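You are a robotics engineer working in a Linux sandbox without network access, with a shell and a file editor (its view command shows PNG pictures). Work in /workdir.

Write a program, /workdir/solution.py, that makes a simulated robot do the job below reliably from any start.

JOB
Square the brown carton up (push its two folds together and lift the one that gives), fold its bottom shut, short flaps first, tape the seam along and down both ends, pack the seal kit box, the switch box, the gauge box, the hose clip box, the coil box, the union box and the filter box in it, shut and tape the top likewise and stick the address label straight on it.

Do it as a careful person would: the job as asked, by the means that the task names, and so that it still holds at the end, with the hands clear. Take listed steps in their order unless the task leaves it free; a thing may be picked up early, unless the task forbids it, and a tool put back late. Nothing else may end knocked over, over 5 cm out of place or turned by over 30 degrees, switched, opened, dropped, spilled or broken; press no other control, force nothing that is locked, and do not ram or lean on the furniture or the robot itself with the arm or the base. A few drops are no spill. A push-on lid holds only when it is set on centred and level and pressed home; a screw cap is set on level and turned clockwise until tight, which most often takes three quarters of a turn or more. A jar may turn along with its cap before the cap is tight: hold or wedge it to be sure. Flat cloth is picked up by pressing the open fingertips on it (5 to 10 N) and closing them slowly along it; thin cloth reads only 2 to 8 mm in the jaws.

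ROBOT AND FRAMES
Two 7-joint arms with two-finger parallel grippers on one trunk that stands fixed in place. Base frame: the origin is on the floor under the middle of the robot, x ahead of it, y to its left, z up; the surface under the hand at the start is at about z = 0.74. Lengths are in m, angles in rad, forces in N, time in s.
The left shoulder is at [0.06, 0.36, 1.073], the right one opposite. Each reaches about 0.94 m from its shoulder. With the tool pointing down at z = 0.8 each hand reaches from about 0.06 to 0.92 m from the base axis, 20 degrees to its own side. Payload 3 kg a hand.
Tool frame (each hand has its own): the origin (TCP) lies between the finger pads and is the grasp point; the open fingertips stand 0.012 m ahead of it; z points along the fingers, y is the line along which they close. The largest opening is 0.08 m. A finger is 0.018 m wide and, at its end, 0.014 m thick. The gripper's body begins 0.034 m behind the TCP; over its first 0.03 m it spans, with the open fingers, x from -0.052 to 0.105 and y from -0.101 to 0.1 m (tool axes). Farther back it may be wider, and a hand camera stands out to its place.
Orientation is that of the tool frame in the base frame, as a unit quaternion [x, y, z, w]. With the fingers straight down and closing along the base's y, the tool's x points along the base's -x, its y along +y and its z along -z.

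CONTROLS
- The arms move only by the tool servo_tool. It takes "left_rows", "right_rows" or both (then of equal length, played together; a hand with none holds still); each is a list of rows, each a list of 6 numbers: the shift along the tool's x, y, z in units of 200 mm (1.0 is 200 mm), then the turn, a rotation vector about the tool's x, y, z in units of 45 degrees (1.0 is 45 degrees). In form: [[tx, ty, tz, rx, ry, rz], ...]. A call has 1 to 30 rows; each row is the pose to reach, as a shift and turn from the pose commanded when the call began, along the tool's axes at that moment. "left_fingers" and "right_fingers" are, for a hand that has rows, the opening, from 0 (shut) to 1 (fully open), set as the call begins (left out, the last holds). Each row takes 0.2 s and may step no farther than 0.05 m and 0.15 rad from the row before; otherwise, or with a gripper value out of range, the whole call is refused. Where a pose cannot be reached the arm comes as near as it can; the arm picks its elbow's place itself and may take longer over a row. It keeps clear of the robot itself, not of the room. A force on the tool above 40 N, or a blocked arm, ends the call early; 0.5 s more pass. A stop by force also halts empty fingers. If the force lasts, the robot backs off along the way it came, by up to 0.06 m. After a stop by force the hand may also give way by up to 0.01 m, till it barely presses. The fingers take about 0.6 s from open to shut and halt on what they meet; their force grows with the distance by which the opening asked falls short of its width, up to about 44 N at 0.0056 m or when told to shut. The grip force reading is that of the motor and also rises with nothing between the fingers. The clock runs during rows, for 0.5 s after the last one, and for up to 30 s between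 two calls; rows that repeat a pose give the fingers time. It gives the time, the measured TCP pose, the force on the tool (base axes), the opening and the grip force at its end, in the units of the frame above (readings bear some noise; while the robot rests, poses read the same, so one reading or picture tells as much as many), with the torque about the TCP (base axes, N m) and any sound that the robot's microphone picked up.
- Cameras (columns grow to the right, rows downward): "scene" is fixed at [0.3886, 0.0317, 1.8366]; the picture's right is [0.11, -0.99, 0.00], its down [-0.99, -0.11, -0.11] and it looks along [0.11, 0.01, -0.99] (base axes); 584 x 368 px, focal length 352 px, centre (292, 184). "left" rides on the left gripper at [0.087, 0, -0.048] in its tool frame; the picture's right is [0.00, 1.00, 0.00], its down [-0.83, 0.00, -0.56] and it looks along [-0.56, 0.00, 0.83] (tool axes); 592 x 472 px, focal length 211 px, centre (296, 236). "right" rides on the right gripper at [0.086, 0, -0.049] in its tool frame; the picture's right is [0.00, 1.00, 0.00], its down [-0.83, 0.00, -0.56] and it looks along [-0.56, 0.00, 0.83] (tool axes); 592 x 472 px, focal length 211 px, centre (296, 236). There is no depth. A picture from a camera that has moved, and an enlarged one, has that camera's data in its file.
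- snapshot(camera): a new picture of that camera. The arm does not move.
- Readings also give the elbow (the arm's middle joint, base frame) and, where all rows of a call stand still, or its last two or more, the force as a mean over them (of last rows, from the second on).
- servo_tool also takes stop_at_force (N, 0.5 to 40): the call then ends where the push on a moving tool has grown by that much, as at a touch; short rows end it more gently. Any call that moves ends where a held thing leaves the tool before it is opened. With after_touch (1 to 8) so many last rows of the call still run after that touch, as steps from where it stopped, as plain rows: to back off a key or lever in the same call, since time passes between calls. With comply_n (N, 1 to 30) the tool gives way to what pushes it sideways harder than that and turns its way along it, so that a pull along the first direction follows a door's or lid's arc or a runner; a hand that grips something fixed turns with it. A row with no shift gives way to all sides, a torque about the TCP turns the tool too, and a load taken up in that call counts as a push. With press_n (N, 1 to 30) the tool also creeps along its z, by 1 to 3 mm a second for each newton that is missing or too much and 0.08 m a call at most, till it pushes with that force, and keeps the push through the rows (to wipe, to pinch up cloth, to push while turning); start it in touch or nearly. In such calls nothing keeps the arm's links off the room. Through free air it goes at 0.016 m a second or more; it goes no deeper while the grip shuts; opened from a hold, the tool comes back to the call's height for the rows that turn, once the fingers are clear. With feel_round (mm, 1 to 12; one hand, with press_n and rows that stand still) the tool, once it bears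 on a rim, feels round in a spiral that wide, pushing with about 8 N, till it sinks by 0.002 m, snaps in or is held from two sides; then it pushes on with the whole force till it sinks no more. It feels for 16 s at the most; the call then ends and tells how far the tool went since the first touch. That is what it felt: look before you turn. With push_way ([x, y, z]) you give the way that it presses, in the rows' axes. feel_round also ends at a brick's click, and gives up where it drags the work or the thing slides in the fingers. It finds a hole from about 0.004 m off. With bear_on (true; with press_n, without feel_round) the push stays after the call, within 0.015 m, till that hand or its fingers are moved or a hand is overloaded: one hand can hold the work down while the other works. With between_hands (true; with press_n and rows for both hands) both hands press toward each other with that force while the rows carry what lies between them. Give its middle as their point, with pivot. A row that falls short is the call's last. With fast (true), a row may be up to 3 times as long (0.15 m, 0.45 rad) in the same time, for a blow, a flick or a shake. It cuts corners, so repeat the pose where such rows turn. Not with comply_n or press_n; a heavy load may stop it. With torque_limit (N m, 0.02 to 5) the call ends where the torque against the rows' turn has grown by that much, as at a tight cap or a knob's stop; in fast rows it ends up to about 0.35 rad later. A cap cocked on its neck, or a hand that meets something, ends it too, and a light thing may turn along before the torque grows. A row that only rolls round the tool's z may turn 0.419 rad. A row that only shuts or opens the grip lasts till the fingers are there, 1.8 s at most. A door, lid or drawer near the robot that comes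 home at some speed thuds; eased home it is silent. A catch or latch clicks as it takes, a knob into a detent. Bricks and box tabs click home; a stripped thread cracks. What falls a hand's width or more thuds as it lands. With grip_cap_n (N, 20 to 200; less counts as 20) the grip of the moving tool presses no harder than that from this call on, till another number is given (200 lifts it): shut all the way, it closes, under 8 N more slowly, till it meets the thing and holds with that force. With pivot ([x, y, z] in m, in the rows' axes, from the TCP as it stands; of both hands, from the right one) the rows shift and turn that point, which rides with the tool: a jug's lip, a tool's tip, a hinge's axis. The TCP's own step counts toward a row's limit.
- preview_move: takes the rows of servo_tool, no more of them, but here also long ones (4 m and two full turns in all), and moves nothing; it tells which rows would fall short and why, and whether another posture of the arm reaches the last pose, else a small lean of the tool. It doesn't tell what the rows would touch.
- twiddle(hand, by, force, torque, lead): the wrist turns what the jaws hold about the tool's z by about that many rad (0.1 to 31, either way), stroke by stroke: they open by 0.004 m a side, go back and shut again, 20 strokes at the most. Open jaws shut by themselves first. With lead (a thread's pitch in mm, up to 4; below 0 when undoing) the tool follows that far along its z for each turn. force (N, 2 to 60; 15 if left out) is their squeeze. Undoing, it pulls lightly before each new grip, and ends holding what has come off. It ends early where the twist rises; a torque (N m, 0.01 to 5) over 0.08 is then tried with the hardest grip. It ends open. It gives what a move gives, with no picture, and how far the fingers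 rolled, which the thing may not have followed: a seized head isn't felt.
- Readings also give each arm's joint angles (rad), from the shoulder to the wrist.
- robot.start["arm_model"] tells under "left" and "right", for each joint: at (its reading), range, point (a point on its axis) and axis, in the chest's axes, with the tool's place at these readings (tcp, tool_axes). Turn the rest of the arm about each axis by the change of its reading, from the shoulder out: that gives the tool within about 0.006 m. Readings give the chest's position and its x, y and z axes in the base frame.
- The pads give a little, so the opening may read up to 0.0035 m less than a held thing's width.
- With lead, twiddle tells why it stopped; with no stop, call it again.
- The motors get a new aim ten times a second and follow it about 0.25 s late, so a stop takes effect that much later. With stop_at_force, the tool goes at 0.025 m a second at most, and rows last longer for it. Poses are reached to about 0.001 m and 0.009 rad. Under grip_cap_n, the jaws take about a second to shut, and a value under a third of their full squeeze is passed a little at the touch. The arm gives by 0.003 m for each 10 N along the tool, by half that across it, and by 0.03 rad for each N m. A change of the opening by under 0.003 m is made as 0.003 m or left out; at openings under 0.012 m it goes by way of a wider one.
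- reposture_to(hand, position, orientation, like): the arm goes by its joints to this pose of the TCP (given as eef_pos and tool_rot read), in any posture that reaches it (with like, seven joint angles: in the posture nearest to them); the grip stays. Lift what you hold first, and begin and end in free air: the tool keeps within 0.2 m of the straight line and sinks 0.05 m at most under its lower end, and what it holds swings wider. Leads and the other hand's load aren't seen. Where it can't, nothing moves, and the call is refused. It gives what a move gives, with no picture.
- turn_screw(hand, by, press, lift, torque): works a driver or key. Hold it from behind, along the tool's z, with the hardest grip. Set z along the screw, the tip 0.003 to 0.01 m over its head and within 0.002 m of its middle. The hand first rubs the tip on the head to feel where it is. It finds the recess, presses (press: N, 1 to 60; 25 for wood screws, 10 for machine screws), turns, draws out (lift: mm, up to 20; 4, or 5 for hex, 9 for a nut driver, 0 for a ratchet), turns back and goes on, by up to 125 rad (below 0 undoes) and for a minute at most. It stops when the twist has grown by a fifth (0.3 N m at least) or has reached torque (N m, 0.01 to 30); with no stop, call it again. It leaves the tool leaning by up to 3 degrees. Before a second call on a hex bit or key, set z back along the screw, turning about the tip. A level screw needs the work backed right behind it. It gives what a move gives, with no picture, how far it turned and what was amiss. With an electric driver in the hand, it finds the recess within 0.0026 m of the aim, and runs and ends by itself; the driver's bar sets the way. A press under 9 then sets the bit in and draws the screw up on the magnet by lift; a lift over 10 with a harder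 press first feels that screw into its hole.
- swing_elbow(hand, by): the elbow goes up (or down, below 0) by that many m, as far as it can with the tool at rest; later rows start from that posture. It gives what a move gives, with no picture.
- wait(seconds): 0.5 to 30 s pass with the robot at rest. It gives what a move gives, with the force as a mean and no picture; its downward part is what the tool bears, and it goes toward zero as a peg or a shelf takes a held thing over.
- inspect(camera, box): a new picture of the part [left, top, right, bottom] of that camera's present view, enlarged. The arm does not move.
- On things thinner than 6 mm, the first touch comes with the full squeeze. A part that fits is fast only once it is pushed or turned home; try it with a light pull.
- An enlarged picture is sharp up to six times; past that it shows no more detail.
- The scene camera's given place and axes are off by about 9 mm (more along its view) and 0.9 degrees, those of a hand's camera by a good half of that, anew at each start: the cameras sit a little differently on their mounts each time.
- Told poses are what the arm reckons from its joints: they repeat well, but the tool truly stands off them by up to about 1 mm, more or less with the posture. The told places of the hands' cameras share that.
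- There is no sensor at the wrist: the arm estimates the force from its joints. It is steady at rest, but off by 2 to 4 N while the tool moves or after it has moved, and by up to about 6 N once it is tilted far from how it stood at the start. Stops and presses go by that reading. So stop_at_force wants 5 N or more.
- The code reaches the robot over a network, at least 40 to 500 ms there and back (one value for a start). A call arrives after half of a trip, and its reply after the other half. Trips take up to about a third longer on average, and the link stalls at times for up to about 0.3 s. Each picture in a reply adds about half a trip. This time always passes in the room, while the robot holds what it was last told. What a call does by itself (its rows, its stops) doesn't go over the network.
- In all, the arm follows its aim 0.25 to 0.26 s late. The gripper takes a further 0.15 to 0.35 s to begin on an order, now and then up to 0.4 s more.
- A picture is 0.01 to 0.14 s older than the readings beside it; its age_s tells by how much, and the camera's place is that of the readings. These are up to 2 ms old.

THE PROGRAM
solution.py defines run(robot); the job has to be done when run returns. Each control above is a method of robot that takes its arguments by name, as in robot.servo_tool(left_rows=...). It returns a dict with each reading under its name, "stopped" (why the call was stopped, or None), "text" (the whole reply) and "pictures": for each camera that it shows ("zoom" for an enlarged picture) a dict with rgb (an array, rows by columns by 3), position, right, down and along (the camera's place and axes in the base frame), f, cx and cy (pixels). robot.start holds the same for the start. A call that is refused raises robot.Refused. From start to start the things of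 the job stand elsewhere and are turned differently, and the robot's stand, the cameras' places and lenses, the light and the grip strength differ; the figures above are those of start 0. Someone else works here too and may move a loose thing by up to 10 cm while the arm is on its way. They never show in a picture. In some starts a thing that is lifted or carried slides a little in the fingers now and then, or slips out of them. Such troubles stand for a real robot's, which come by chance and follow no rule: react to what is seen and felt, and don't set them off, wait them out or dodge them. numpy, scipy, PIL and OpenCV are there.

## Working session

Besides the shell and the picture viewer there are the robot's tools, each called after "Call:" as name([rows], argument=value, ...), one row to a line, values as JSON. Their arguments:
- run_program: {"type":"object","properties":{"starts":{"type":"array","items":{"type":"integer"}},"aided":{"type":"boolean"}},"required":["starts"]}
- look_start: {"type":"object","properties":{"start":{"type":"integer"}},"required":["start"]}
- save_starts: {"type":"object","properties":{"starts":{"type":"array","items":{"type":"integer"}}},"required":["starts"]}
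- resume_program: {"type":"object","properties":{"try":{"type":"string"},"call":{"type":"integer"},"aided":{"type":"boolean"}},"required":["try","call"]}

Start 0 reads:
t: 0.0
left_eef_pos: [0.5723, 0.2257, 1.0193]
left_tool_rot: [-0.001, 1.0, 0.0, -0.001]
left_ft_force: [0.0, 0.0, 0.0]
left_wrist_torque: [0.0, 0.0, 0.0]
left_gripper_width: 0.08
left_grasp_force: 0.1
left_joint angles: [0.164, 0.005, 0.094, 2.203, 0.0, 0.935, 0.258]
left_elbow: [0.1409, 0.339, 1.3889]
right_eef_pos: [0.5697, -0.2003, 1.0409]
right_tool_rot: [0.001, 1.0, 0.0, 0.0]
right_ft_force: [0.0, 0.0, 0.0]
right_wrist_torque: [0.0, 0.0, 0.0]
right_gripper_width: 0.08
right_grasp_force: 0.0
right_joint angles: [0.234, -0.009, 0.07, 2.161, 0.002, 0.988, 0.304]
right_elbow: [0.136, -0.336, 1.39]
chest position: [-0.0001, 0.0, 1.0729]
chest axes: [[1.0, 0.0004, 0.0], [-0.0004, 1.0, 0.0], [0.0, 0.0, 1.0]]
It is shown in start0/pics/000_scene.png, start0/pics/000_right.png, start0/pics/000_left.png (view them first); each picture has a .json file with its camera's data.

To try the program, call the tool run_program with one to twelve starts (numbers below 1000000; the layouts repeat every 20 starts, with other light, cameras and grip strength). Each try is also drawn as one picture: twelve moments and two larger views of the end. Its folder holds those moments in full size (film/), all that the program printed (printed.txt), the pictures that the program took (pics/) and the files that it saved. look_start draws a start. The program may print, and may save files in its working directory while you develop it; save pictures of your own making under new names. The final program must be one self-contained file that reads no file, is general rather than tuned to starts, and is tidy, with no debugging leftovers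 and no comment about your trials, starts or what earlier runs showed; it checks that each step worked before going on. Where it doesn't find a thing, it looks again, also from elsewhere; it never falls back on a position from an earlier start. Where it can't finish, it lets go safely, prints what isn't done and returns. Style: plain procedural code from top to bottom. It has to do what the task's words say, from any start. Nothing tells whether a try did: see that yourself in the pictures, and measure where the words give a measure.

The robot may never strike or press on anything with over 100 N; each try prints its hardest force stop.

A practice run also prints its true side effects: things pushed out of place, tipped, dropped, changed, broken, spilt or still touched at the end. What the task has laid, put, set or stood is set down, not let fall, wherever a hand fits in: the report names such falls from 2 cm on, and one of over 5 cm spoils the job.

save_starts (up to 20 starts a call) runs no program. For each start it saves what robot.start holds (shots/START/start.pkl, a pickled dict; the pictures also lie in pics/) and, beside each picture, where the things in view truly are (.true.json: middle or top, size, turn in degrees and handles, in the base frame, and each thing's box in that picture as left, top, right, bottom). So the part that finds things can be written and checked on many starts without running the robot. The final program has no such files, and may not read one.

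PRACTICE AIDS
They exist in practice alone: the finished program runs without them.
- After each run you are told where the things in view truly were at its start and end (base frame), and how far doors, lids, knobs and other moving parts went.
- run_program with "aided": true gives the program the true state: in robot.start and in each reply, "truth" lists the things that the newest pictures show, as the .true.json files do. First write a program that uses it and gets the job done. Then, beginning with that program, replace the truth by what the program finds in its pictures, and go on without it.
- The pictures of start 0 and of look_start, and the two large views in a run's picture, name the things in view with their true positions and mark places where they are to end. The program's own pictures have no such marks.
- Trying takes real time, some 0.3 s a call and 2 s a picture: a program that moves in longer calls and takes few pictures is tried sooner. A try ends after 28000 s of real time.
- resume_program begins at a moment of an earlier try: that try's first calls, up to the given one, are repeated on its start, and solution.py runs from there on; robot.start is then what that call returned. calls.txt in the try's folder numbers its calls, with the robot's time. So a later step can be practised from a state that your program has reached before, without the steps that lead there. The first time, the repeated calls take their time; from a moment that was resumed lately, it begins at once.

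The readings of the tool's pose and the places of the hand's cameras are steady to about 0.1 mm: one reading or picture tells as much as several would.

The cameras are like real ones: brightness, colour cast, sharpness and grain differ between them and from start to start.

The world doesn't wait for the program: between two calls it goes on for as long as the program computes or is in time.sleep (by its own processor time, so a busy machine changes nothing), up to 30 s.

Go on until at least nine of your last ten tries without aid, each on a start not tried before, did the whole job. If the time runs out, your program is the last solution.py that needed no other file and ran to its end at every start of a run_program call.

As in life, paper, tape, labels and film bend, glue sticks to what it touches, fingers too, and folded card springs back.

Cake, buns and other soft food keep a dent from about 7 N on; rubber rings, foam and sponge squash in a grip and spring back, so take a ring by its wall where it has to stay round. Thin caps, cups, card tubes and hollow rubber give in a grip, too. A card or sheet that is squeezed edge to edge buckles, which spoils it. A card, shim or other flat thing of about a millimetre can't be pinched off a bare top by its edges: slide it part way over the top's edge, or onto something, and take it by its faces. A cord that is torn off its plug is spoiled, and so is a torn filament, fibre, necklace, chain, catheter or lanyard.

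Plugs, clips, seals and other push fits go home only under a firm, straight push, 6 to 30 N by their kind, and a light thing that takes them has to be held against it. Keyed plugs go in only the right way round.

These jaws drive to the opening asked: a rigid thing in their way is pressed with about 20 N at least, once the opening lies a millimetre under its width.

```bash
cd /workdir; ls -laR . | head -50; nproc; free -g; python3 -V; for f in start0/pics/*.json; do echo $f; cat $f; echo; done
```

```text
.:
total 16
drwxr-xr-x  4 agent agent 4096 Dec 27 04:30 .
drwxr-xr-x 22 root  root  4096 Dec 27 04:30 ..
drwxr-xr-x  2 agent agent 4096 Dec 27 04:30 pics
drwxr-xr-x  3 agent agent 4096 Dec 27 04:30 start0

./pics:
total 8
drwxr-xr-x 2 agent agent 4096 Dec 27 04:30 .
drwxr-xr-x 4 agent agent 4096 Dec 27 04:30 ..

./start0:
total 12
drwxr-xr-x 3 agent agent 4096 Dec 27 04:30 .
drwxr-xr-x 4 agent agent 4096 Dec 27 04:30 ..
drwxr-xr-x 2 agent agent 4096 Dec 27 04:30 pics

./start0/pics:
total 1080
drwxr-xr-x 2 agent agent   4096 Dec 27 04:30 .
drwxr-xr-x 3 agent agent   4096 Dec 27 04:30 ..
-rw-r--r-- 1 agent agent    194 Jan  1  1970 000_left.json
-rw-r--r-- 1 agent agent 343340 Jan  1  1970 000_left.png
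-rw-r--r-- 1 agent agent    197 Jan  1  1970 000_right.json
-rw-r--r-- 1 agent agent 377617 Jan  1  1970 000_right.png
-rw-r--r-- 1 agent agent    196 Jan  1  1970 000_scene.json
-rw-r--r-- 1 agent agent 359044 Jan  1  1970 000_scene.png
2
               total        used        free      shared  buff/cache   available
Mem:               3           0           3           0           0           3
Swap:              0           0           0
Python 3.13.15
start0/pics/000_left.json
{"position": [0.4848, 0.2267, 1.0677], "right": [-0.0012, 1.0, 0.0003], "down": [0.8279, 0.0009, 0.5609], "along": [0.5609, 0.001, -0.8279], "f": 211.2, "cx": 296.0, "cy": 236.0, "age_s": 0.025}
start0/pics/000_right.json
{"position": [0.4848, -0.2004, 1.0888], "right": [0.0008, 1.0, 0.0003], "down": [0.8266, -0.0008, 0.5629], "along": [0.5629, -0.0002, -0.8266], "f": 211.2, "cx": 296.0, "cy": 236.0, "age_s": 0.033}
start0/pics/000_scene.json
{"position": [0.3886, 0.0317, 1.8366], "right": [0.1079, -0.9942, 0.0], "down": [-0.9881, -0.1073, -0.1098], "along": [0.1091, 0.0118, -0.994], "f": 351.7, "cx": 292.0, "cy": 184.0, "age_s": 0.04}
```

View /workdir/start0/pics/000_scene.png

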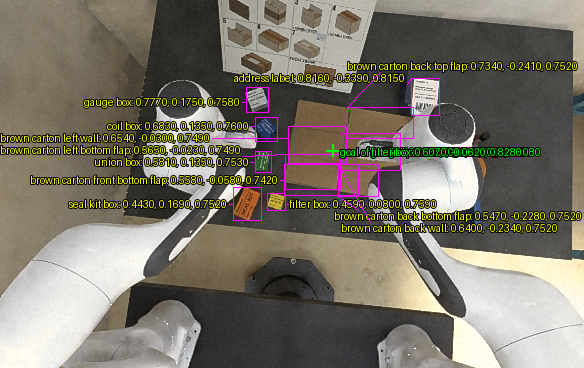

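View /workdir/start0/pics/000_right.png

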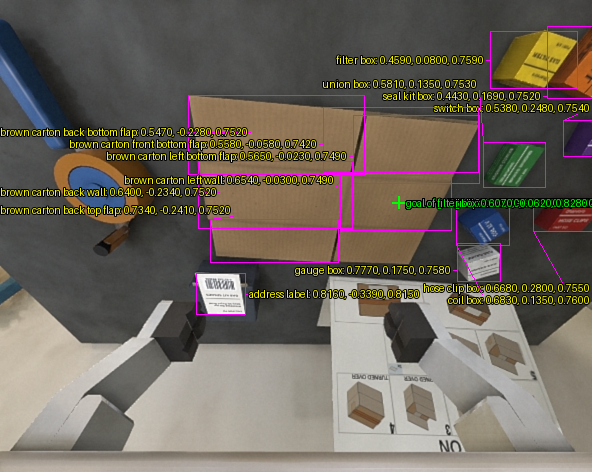

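View /workdir/start0/pics/000_left.png

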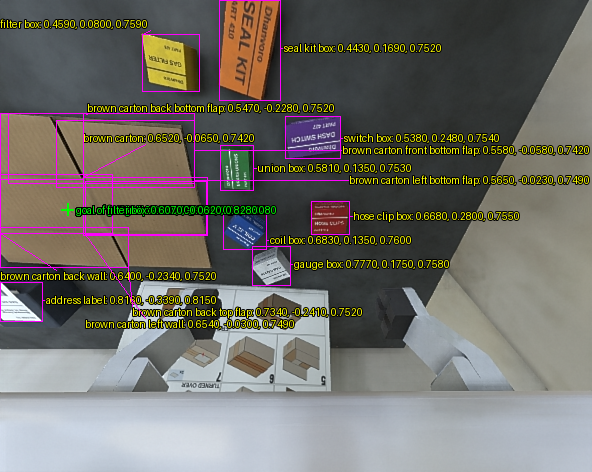

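Call:
save_starts(starts=[0,1,2,3,4,5,6,7,8,9,10,11,12,13,14,15,16,17,18,19])

```text
shots/0: start.pkl, pics/000_scene.true.json, pics/000_right.true.json, pics/000_left.true.json
shots/1: start.pkl, pics/000_scene.true.json, pics/000_right.true.json, pics/000_left.true.json
shots/2: start.pkl, pics/000_scene.true.json, pics/000_right.true.json, pics/000_left.true.json
shots/3: start.pkl, pics/000_scene.true.json, pics/000_right.true.json, pics/000_left.true.json
shots/4: start.pkl, pics/000_scene.true.json, pics/000_right.true.json, pics/000_left.true.json
shots/5: start.pkl, pics/000_scene.true.json, pics/000_right.true.json, pics/000_left.true.json
shots/6: start.pkl, pics/000_scene.true.json, pics/000_right.true.json, pics/000_left.true.json
shots/7: start.pkl, pics/000_scene.true.json, pics/000_right.true.json, pics/000_left.true.json
shots/8: start.pkl, pics/000_scene.true.json, pics/000_right.true.json, pics/000_left.true.json
shots/9: start.pkl, pics/000_scene.true.json, pics/000_right.true.json, pics/000_left.true.json
shots/10: start.pkl, pics/000_scene.true.json, pics/000_right.true.json, pics/000_left.true.json
shots/11: start.pkl, pics/000_scene.true.json, pics/000_right.true.json, pics/000_left.true.json
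shots/12: start.pkl, pics/000_scene.true.json, pics/000_right.true.json, pics/000_left.true.json
shots/13: start.pkl, pics/000_scene.true.json, pics/000_right.true.json, pics/000_left.true.json
shots/14: start.pkl, pics/000_scene.true.json, pics/000_right.true.json, pics/000_left.true.json
shots/15: start.pkl, pics/000_scene.true.json, pics/000_right.true.json, pics/000_left.true.json
shots/16: start.pkl, pics/000_scene.true.json, pics/000_right.true.json, pics/000_left.true.json
shots/17: start.pkl, pics/000_scene.true.json, pics/000_right.true.json, pics/000_left.true.json
shots/18: start.pkl, pics/000_scene.true.json, pics/000_right.true.json, pics/000_left.true.json
shots/19: start.pkl, pics/000_scene.true.json, pics/000_right.true.json, pics/000_left.true.json
```

```bash
cd /workdir; ls -R shots/0; python3 -c "
import json,pickle
for c in ['scene','left','right']:
    d=json.load(open(f'shots/0/pics/000_{c}.true.json'))
    print(c,type(d))
    if isinstance(d,dict):
        for k,v in d.items(): print(k,v)
    else:
        for v in d: print(v)
s=pickle.load(open('shots/0/start.pkl','rb'))
for k,v in s.items():
    if k!='pictures': print(k,v)
print({k:{a:(b if a!='rgb' else b.shape) for a,b in v.items()} for k,v in s['pictures'].items()})
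"; pip list 2>/dev/null
```

```text
shots/0:
pics
start.pkl

shots/0/pics:
000_left.json
000_left.png
000_left.true.json
000_right.json
000_right.png
000_right.true.json
000_scene.json
000_scene.png
000_scene.true.json
scene <class 'dict'>
time_s 0.0
things [{'name': 'brown carton', 'centre': [0.652, -0.065, 0.742], 'size': [0.24, 0.101, 0.004], 'yaw': -94.0, 'tilt': 0, 'foot_top_z': [0.74, 0.743]}, {'name': 'seal kit box', 'centre': [0.443, 0.169, 0.752], 'size': [0.09, 0.052, 0.024], 'yaw': -18.0, 'tilt': 0, 'foot_top_z': [0.74, 0.764], 'box': [233, 187, 261, 220]}, {'name': 'brown carton inside', 'top': [0.607, -0.062, 0.828], 'size': [0.228, 0.158], 'yaw': -94.0}, {'name': 'switch box', 'centre': [0.538, 0.248, 0.754], 'size': [0.072, 0.042, 0.028], 'yaw': -83.0, 'tilt': 0, 'foot_top_z': [0.74, 0.768]}, {'name': 'gauge box', 'centre': [0.777, 0.175, 0.758], 'size': [0.055, 0.055, 0.036], 'yaw': -63.0, 'tilt': 0, 'foot_top_z': [0.74, 0.776], 'box': [246, 87, 268, 112]}, {'name': 'hose clip box', 'centre': [0.668, 0.28, 0.755], 'size': [0.06, 0.048, 0.03], 'yaw': 91.0, 'tilt': 0, 'foot_top_z': [0.74, 0.77]}, {'name': 'coil box', 'centre': [0.683, 0.135, 0.76], 'size': [0.052, 0.046, 0.04], 'yaw': -132.0, 'tilt': 0, 'foot_top_z': [0.74, 0.78], 'box': [255, 117, 277, 141]}, {'name': 'union box', 'centre': [0.581, 0.135, 0.753], 'size': [0.058, 0.04, 0.026], 'yaw': 176.0, 'tilt': 0, 'foot_top_z': [0.74, 0.766], 'box': [255, 151, 271, 172]}, {'name': 'filter box', 'centre': [0.459, 0.08, 0.759], 'size': [0.042, 0.042, 0.038], 'yaw': -101.0, 'tilt': 0, 'foot_top_z': [0.74, 0.778], 'box': [267, 193, 285, 210]}, {'name': 'address label', 'centre': [0.816, -0.339, 0.815], 'size': [0.076, 0.114, 0.0], 'yaw': -92.0, 'tilt': 0, 'foot_top_z': [0.814, 0.816], 'box': [411, 78, 439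, 115]}, {'name': 'brown carton back bottom flap', 'centre': [0.547, -0.228, 0.752], 'handles': [[0.509, -0.264, 0.752]], 'moves': 'turns', 'axis': [-0.07, -1.0, 0.0], 'pivot': [0.59, -0.231, 0.752], 'now': 0.0, 'shut_open': [90.0, 0.0], 'box': [338, 164, 378, 196]}, {'name': 'brown carton back wall', 'centre': [0.64, -0.234, 0.752], 'moves': 'turns', 'axis': [-1.0, 0.07, 0.0], 'pivot': [0.632, -0.354, 0.75], 'now': 178.0, 'shut_open': [90.0, 0.0], 'box': [341, 133, 400, 170]}, {'name': 'brown carton front bottom flap', 'centre': [0.558, -0.058, 0.742], 'handles': [[0.526, -0.017, 0.742]], 'moves': 'turns', 'axis': [0.07, 1.0, 0.0], 'pivot': [0.601, -0.061, 0.742], 'now': 0.0, 'shut_open': [90.0, 0.0], 'box': [284, 164, 358, 195]}, {'name': 'brown carton back top flap', 'centre': [0.734, -0.241, 0.752], 'handles': [[0.769, -0.243, 0.752]], 'moves': 'turns', 'axis': [0.07, 1.0, 0.0], 'pivot': [0.691, -0.238, 0.752], 'now': 0.0, 'shut_open': [90.0, 0.0], 'box': [347, 107, 413, 138]}, {'name': 'brown carton left bottom flap', 'centre': [0.565, -0.023, 0.749], 'handles': [[0.528, -0.048, 0.75]], 'moves': 'turns', 'axis': [-0.07, -1.0, 0.03], 'pivot': [0.608, -0.026, 0.749], 'now': 0.0, 'shut_open': [90.0, 0.0], 'box': [285, 154, 340, 189]}, {'name': 'brown carton left wall', 'centre': [0.654, -0.03, 0.749], 'moves': 'turns', 'axis': [-1.0, 0.07, 0.0], 'pivot': [0.648, -0.114, 0.75], 'now': 2.0, 'shut_open': [90.0, 0.0], 'box': [288, 126, 346, 163]}]
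left <class 'dict'>
time_s 0.0
things [{'name': 'brown carton', 'centre': [0.652, -0.065, 0.742], 'size': [0.24, 0.101, 0.004], 'yaw': -94.0, 'tilt': 0, 'foot_top_z': [0.74, 0.743], 'box': [83, 177, 207, 235]}, {'name': 'seal kit box', 'centre': [0.443, 0.169, 0.752], 'size': [0.09, 0.052, 0.024], 'yaw': -18.0, 'tilt': 0, 'foot_top_z': [0.74, 0.764], 'box': [219, 0, 280, 100]}, {'name': 'brown carton inside', 'top': [0.607, -0.062, 0.828], 'size': [0.228, 0.158], 'yaw': -94.0}, {'name': 'switch box', 'centre': [0.538, 0.248, 0.754], 'size': [0.072, 0.042, 0.028], 'yaw': -83.0, 'tilt': 0, 'foot_top_z': [0.74, 0.768], 'box': [285, 116, 340, 158]}, {'name': 'gauge box', 'centre': [0.777, 0.175, 0.758], 'size': [0.055, 0.055, 0.036], 'yaw': -63.0, 'tilt': 0, 'foot_top_z': [0.74, 0.776], 'box': [252, 246, 290, 285]}, {'name': 'hose clip box', 'centre': [0.668, 0.28, 0.755], 'size': [0.06, 0.048, 0.03], 'yaw': 91.0, 'tilt': 0, 'foot_top_z': [0.74, 0.77], 'box': [311, 201, 349, 234]}, {'name': 'coil box', 'centre': [0.683, 0.135, 0.76], 'size': [0.052, 0.046, 0.04], 'yaw': -132.0, 'tilt': 0, 'foot_top_z': [0.74, 0.78], 'box': [223, 205, 266, 249]}, {'name': 'union box', 'centre': [0.581, 0.135, 0.753], 'size': [0.058, 0.04, 0.026], 'yaw': 176.0, 'tilt': 0, 'foot_top_z': [0.74, 0.766], 'box': [220, 145, 253, 190]}, {'name': 'filter box', 'centre': [0.459, 0.08, 0.759], 'size': [0.042, 0.042, 0.038], 'yaw': -101.0, 'tilt': 0, 'foot_top_z': [0.74, 0.778], 'box': [142, 34, 199, 91]}, {'name': 'address label', 'centre': [0.816, -0.339, 0.815], 'size': [0.076, 0.114, 0.0], 'yaw': -92.0, 'tilt': 0, 'foot_top_z': [0.814, 0.816], 'box': [0, 282, 42, 321]}, {'name': 'brown carton back bottom flap', 'centre': [0.547, -0.228, 0.752], 'handles': [[0.509, -0.264, 0.752]], 'moves': 'turns', 'axis':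 [-0.07, -1.0, 0.0], 'pivot': [0.59, -0.231, 0.752], 'now': 0.0, 'shut_open': [90.0, 0.0], 'box': [0, 113, 83, 179]}, {'name': 'brown carton back wall', 'centre': [0.64, -0.234, 0.752], 'moves': 'turns', 'axis': [-1.0, 0.07, 0.0], 'pivot': [0.632, -0.354, 0.75], 'now': 178.0, 'shut_open': [90.0, 0.0], 'box': [0, 174, 112, 233]}, {'name': 'brown carton front bottom flap', 'centre': [0.558, -0.058, 0.742], 'handles': [[0.526, -0.017, 0.742]], 'moves': 'turns', 'axis': [0.07, 1.0, 0.0], 'pivot': [0.601, -0.061, 0.742], 'now': 0.0, 'shut_open': [90.0, 0.0], 'box': [8, 113, 194, 183]}, {'name': 'brown carton back top flap', 'centre': [0.734, -0.241, 0.752], 'handles': [[0.769, -0.243, 0.752]], 'moves': 'turns', 'axis': [0.07, 1.0, 0.0], 'pivot': [0.691, -0.238, 0.752], 'now': 0.0, 'shut_open': [90.0, 0.0], 'box': [0, 227, 128, 267]}, {'name': 'brown carton left bottom flap', 'centre': [0.565, -0.023, 0.749], 'handles': [[0.528, -0.048, 0.75]], 'moves': 'turns', 'axis': [-0.07, -1.0, 0.03], 'pivot': [0.608, -0.026, 0.749], 'now': 0.0, 'shut_open': [90.0, 0.0], 'box': [56, 120, 194, 187]}, {'name': 'brown carton left wall', 'centre': [0.654, -0.03, 0.749], 'moves': 'turns', 'axis': [-1.0, 0.07, 0.0], 'pivot': [0.648, -0.114, 0.75], 'now': 2.0, 'shut_open': [90.0, 0.0], 'box': [85, 181, 206, 234]}]
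right <class 'dict'>
time_s 0.0
things [{'name': 'brown carton', 'centre': [0.652, -0.065, 0.742], 'size': [0.24, 0.101, 0.004], 'yaw': -94.0, 'tilt': 0, 'foot_top_z': [0.74, 0.743]}, {'name': 'seal kit box', 'centre': [0.443, 0.169, 0.752], 'size': [0.09, 0.052, 0.024], 'yaw': -18.0, 'tilt': 0, 'foot_top_z': [0.74, 0.764], 'box': [547, 26, 592, 98]}, {'name': 'brown carton inside', 'top': [0.607, -0.062, 0.828], 'size': [0.228, 0.158], 'yaw': -94.0}, {'name': 'switch box', 'centre': [0.538, 0.248, 0.754], 'size': [0.072, 0.042, 0.028], 'yaw': -83.0, 'tilt': 0, 'foot_top_z': [0.74, 0.768], 'box': [563, 120, 592, 156]}, {'name': 'gauge box', 'centre': [0.777, 0.175, 0.758], 'size': [0.055, 0.055, 0.036], 'yaw': -63.0, 'tilt': 0, 'foot_top_z': [0.74, 0.776], 'box': [457, 243, 500, 281]}, {'name': 'hose clip box', 'centre': [0.668, 0.28, 0.755], 'size': [0.06, 0.048, 0.03], 'yaw': 91.0, 'tilt': 0, 'foot_top_z': [0.74, 0.77], 'box': [533, 199, 592, 231]}, {'name': 'coil box', 'centre': [0.683, 0.135, 0.76], 'size': [0.052, 0.046, 0.04], 'yaw': -132.0, 'tilt': 0, 'foot_top_z': [0.74, 0.78], 'box': [456, 202, 509, 245]}, {'name': 'union box', 'centre': [0.581, 0.135, 0.753], 'size': [0.058, 0.04, 0.026], 'yaw': 176.0, 'tilt': 0, 'foot_top_z': [0.74, 0.766], 'box': [483, 142, 545, 187]}, {'name': 'filter box', 'centre': [0.459, 0.08, 0.759], 'size': [0.042, 0.042, 0.038], 'yaw': -101.0, 'tilt': 0, 'foot_top_z': [0.74, 0.778], 'box': [490, 31, 577, 88]}, {'name': 'address label', 'centre': [0.816, -0.339, 0.815], 'size': [0.076, 0.114, 0.0], 'yaw': -92.0, 'tilt': 0, 'foot_top_z': [0.814, 0.816], 'box': [196, 273, 245, 314]}, {'name': 'brown carton back bottom flap', 'centre': [0.547, -0.228, 0.752], 'handles': [[0.509, -0.264, 0.752]], 'moves': 'turns', 'axis': [-0.07, -1.0, 0.0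], 'pivot': [0.59, -0.231, 0.752], 'now': 0.0, 'shut_open': [90.0, 0.0], 'box': [188, 95, 364, 174]}, {'name': 'brown carton back wall', 'centre': [0.64, -0.234, 0.752], 'moves': 'turns', 'axis': [-1.0, 0.07, 0.0], 'pivot': [0.632, -0.354, 0.75], 'now': 178.0, 'shut_open': [90.0, 0.0], 'box': [198, 161, 352, 228]}, {'name': 'brown carton front bottom flap', 'centre': [0.558, -0.058, 0.742], 'handles': [[0.526, -0.017, 0.742]], 'moves': 'turns', 'axis': [0.07, 1.0, 0.0], 'pivot': [0.601, -0.061, 0.742], 'now': 0.0, 'shut_open': [90.0, 0.0], 'box': [323, 107, 478, 172]}, {'name': 'brown carton back top flap', 'centre': [0.734, -0.241, 0.752], 'handles': [[0.769, -0.243, 0.752]], 'moves': 'turns', 'axis': [0.07, 1.0, 0.0], 'pivot': [0.691, -0.238, 0.752], 'now': 0.0, 'shut_open': [90.0, 0.0], 'box': [210, 219, 338, 262]}, {'name': 'brown carton left bottom flap', 'centre': [0.565, -0.023, 0.749], 'handles': [[0.528, -0.048, 0.75]], 'moves': 'turns', 'axis': [-0.07, -1.0, 0.03], 'pivot': [0.608, -0.026, 0.749], 'now': 0.0, 'shut_open': [90.0, 0.0], 'box': [353, 115, 479, 183]}, {'name': 'brown carton left wall', 'centre': [0.654, -0.03, 0.749], 'moves': 'turns', 'axis': [-1.0, 0.07, 0.0], 'pivot': [0.648, -0.114, 0.75], 'now': 2.0, 'shut_open': [90.0, 0.0], 'box': [340, 175, 451, 230]}]
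stopped None
text t: 0.0
left_eef_pos: [0.5723, 0.2257, 1.0193]
left_tool_rot: [-0.001, 1.0, 0.0, -0.001]
left_ft_force: [0.0, 0.0, 0.0]
left_wrist_torque: [0.0, 0.0, 0.0]
left_gripper_width: 0.08
left_grasp_force: 0.1
left_joint angles: [0.164, 0.005, 0.094, 2.203, 0.0, 0.935, 0.258]
left_elbow: [0.1409, 0.339, 1.3889]
right_eef_pos: [0.5697, -0.2003, 1.0409]
right_tool_rot: [0.001, 1.0, 0.0, 0.0]
right_ft_force: [0.0, 0.0, 0.0]
right_wrist_torque: [0.0, 0.0, 0.0]
right_gripper_width: 0.08
right_grasp_force: 0.0
right_joint angles: [0.234, -0.009, 0.07, 2.161, 0.002, 0.988, 0.304]
right_elbow: [0.136, -0.336, 1.39]
chest position: [-0.0001, 0.0, 1.0729]
chest axes: [[1.0, 0.0004, 0.0], [-0.0004, 1.0, 0.0], [0.0, 0.0, 1.0]]
t 0.0
left_eef_pos [0.5723, 0.2257, 1.0193]
left_tool_rot [-0.001, 1.0, 0.0, -0.001]
left_ft_force [0.0, 0.0, 0.0]
left_wrist_torque [0.0, 0.0, 0.0]
left_gripper_width 0.08
left_grasp_force 0.1
left_joint angles [0.164, 0.005, 0.094, 2.203, 0.0, 0.935, 0.258]
left_elbow [0.1409, 0.339, 1.3889]
right_eef_pos [0.5697, -0.2003, 1.0409]
right_tool_rot [0.001, 1.0, 0.0, 0.0]
right_ft_force [0.0, 0.0, 0.0]
right_wrist_torque [0.0, 0.0, 0.0]
right_gripper_width 0.08
right_grasp_force 0.0
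right_joint angles [0.234, -0.009, 0.07, 2.161, 0.002, 0.988, 0.304]
right_elbow [0.136, -0.336, 1.39]
chest position [-0.0001, 0.0, 1.0729]
chest axes [[1.0, 0.0004, 0.0], [-0.0004, 1.0, 0.0], [0.0, 0.0, 1.0]]
arm_model {'left': {'at': [0.16336, 0.00541, 0.09355, 2.20243, -0.0007, 0.93497, 0.25813], 'range': [[-2.86234, 2.86234], [-1.72788, 1.72788], [-2.86234, 2.86234], [0.10472, 3.03687], [-2.86234, 2.86234], [-0.57596, 3.12414], [-3.64774, 2.07694]], 'point': [[0.06, 0.36, 0.0], [0.06, 0.36, 0.0], [0.0617, 0.3597, 0.316], [0.1415, 0.3387, 0.3155], [0.4875, 0.2477, 0.1534], [0.4875, 0.2477, 0.1534], [0.5724, 0.2254, 0.0463]], 'axis': [[0.0, 0.0, -1.0], [0.1627, 0.9867, 0.0], [-0.0054, 0.0009, -1.0], [0.2542, 0.9672, -0.0005], [-0.7774, 0.2046, 0.5949], [0.2546, 0.967, 0.0001], [0.0013, -0.0004, 1.0]], 'slides': [False, False, False, False, False, False, False], 'tcp': [0.5723, 0.2254, -0.0537], 'tool_axes': [[-1.0, -0.0007, 0.0013], [-0.0007, 1.0, 0.0004], [-0.0013, 0.0004, -1.0]]}, 'right': {'at': [0.233, -0.00873, 0.06999, 2.16107, 0.00122, 0.98838, 0.30369], 'range': [[-2.86234, 2.86234], [-1.72788, 1.72788], [-2.86234, 2.86234], [0.10472, 3.03687], [-2.86234, 2.86234], [-0.57596, 3.12414], [-3.64774, 2.07694]], 'point': [[0.06, -0.36, 0.0], [0.06, -0.36, 0.0], [0.0573, -0.3606, 0.316], [0.136, -0.336, 0.3167], [0.4856, -0.2268, 0.1748], [0.4856, -0.2268, 0.1748], [0.5697, -0.2006, 0.0678]], 'axis': [[0.0, 0.0, 1.0], [-0.231, 0.973, 0.0], [-0.0086, -0.002, 1.0], [-0.2984, 0.9544, -0.0006], [0.7977, 0.249, -0.5492], [-0.2978, 0.9546, 0.0004], [0.0008, 0.0007, -1.0]], 'slides': [False, False, False, False, False, False, False], 'tcp': [0.5698, -0.2005, -0.0322], 'tool_axes': [[-1.0, 0.0013, -0.0008], [0.0013, 1.0, 0.0007], [0.0008, 0.0007, -1.0]]}}
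{'scene': {'position': array([0.3886, 0.0317, 1.8366]), 'right': array([ 0.1079, -0.9942,  0.    ]), 'down': array([-0.9881, -0.1073, -0.1098]), 'along': array([ 0.1091,  0.0118, -0.994 ]), 'f': 351.7, 'cx': 292.0, 'cy': 184.0, 'age_s': 0.04, 'rgb': (368, 584, 3)}, 'right': {'position': array([ 0.4848, -0.2004,  1.0888]), 'right': array([8.e-04, 1.e+00, 3.e-04]), 'down': array([ 8.266e-01, -8.000e-04,  5.629e-01]), 'along': array([ 5.629e-01, -2.000e-04, -8.266e-01]), 'f': 211.2, 'cx': 296.0, 'cy': 236.0, 'age_s': 0.033, 'rgb': (472, 592, 3)}, 'left': {'position': array([0.4848, 0.2267, 1.0677]), 'right': array([-1.2e-03,  1.0e+00,  3.0e-04]), 'down': array([0.8279, 0.0009, 0.5609]), 'along': array([ 0.5609,  0.001 , -0.8279]), 'f': 211.2, 'cx': 296.0, 'cy': 236.0, 'age_s': 0.025, 'rgb': (472, 592, 3)}}
```

```bash
cd /workdir; mkdir -p tmp; python3 -c "
from PIL import Image
import pickle
for g in range(0,20,10):
    ims=[Image.fromarray(pickle.load(open(f'shots/{i}/start.pkl','rb'))['pictures']['scene']['rgb']) for i in range(g,g+10)]
    W=Image.new('RGB',(584*3,300*4))
    for k,im in enumerate(ims):
        W.paste(im.crop((0,0,584,300)),((k%3)*584,(k//3)*300))
    W.save(f'tmp/m{g}.png')
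"; python3 -m pip list 2>/dev/null | head -40; python3 -c "import mujoco" ; which gcc g++
```

```text
which: no gcc in (/usr/local/sbin:/usr/local/bin:/usr/sbin:/usr/bin:/sbin:/bin)
which: no g++ in (/usr/local/sbin:/usr/local/bin:/usr/sbin:/usr/bin:/sbin:/bin)
```

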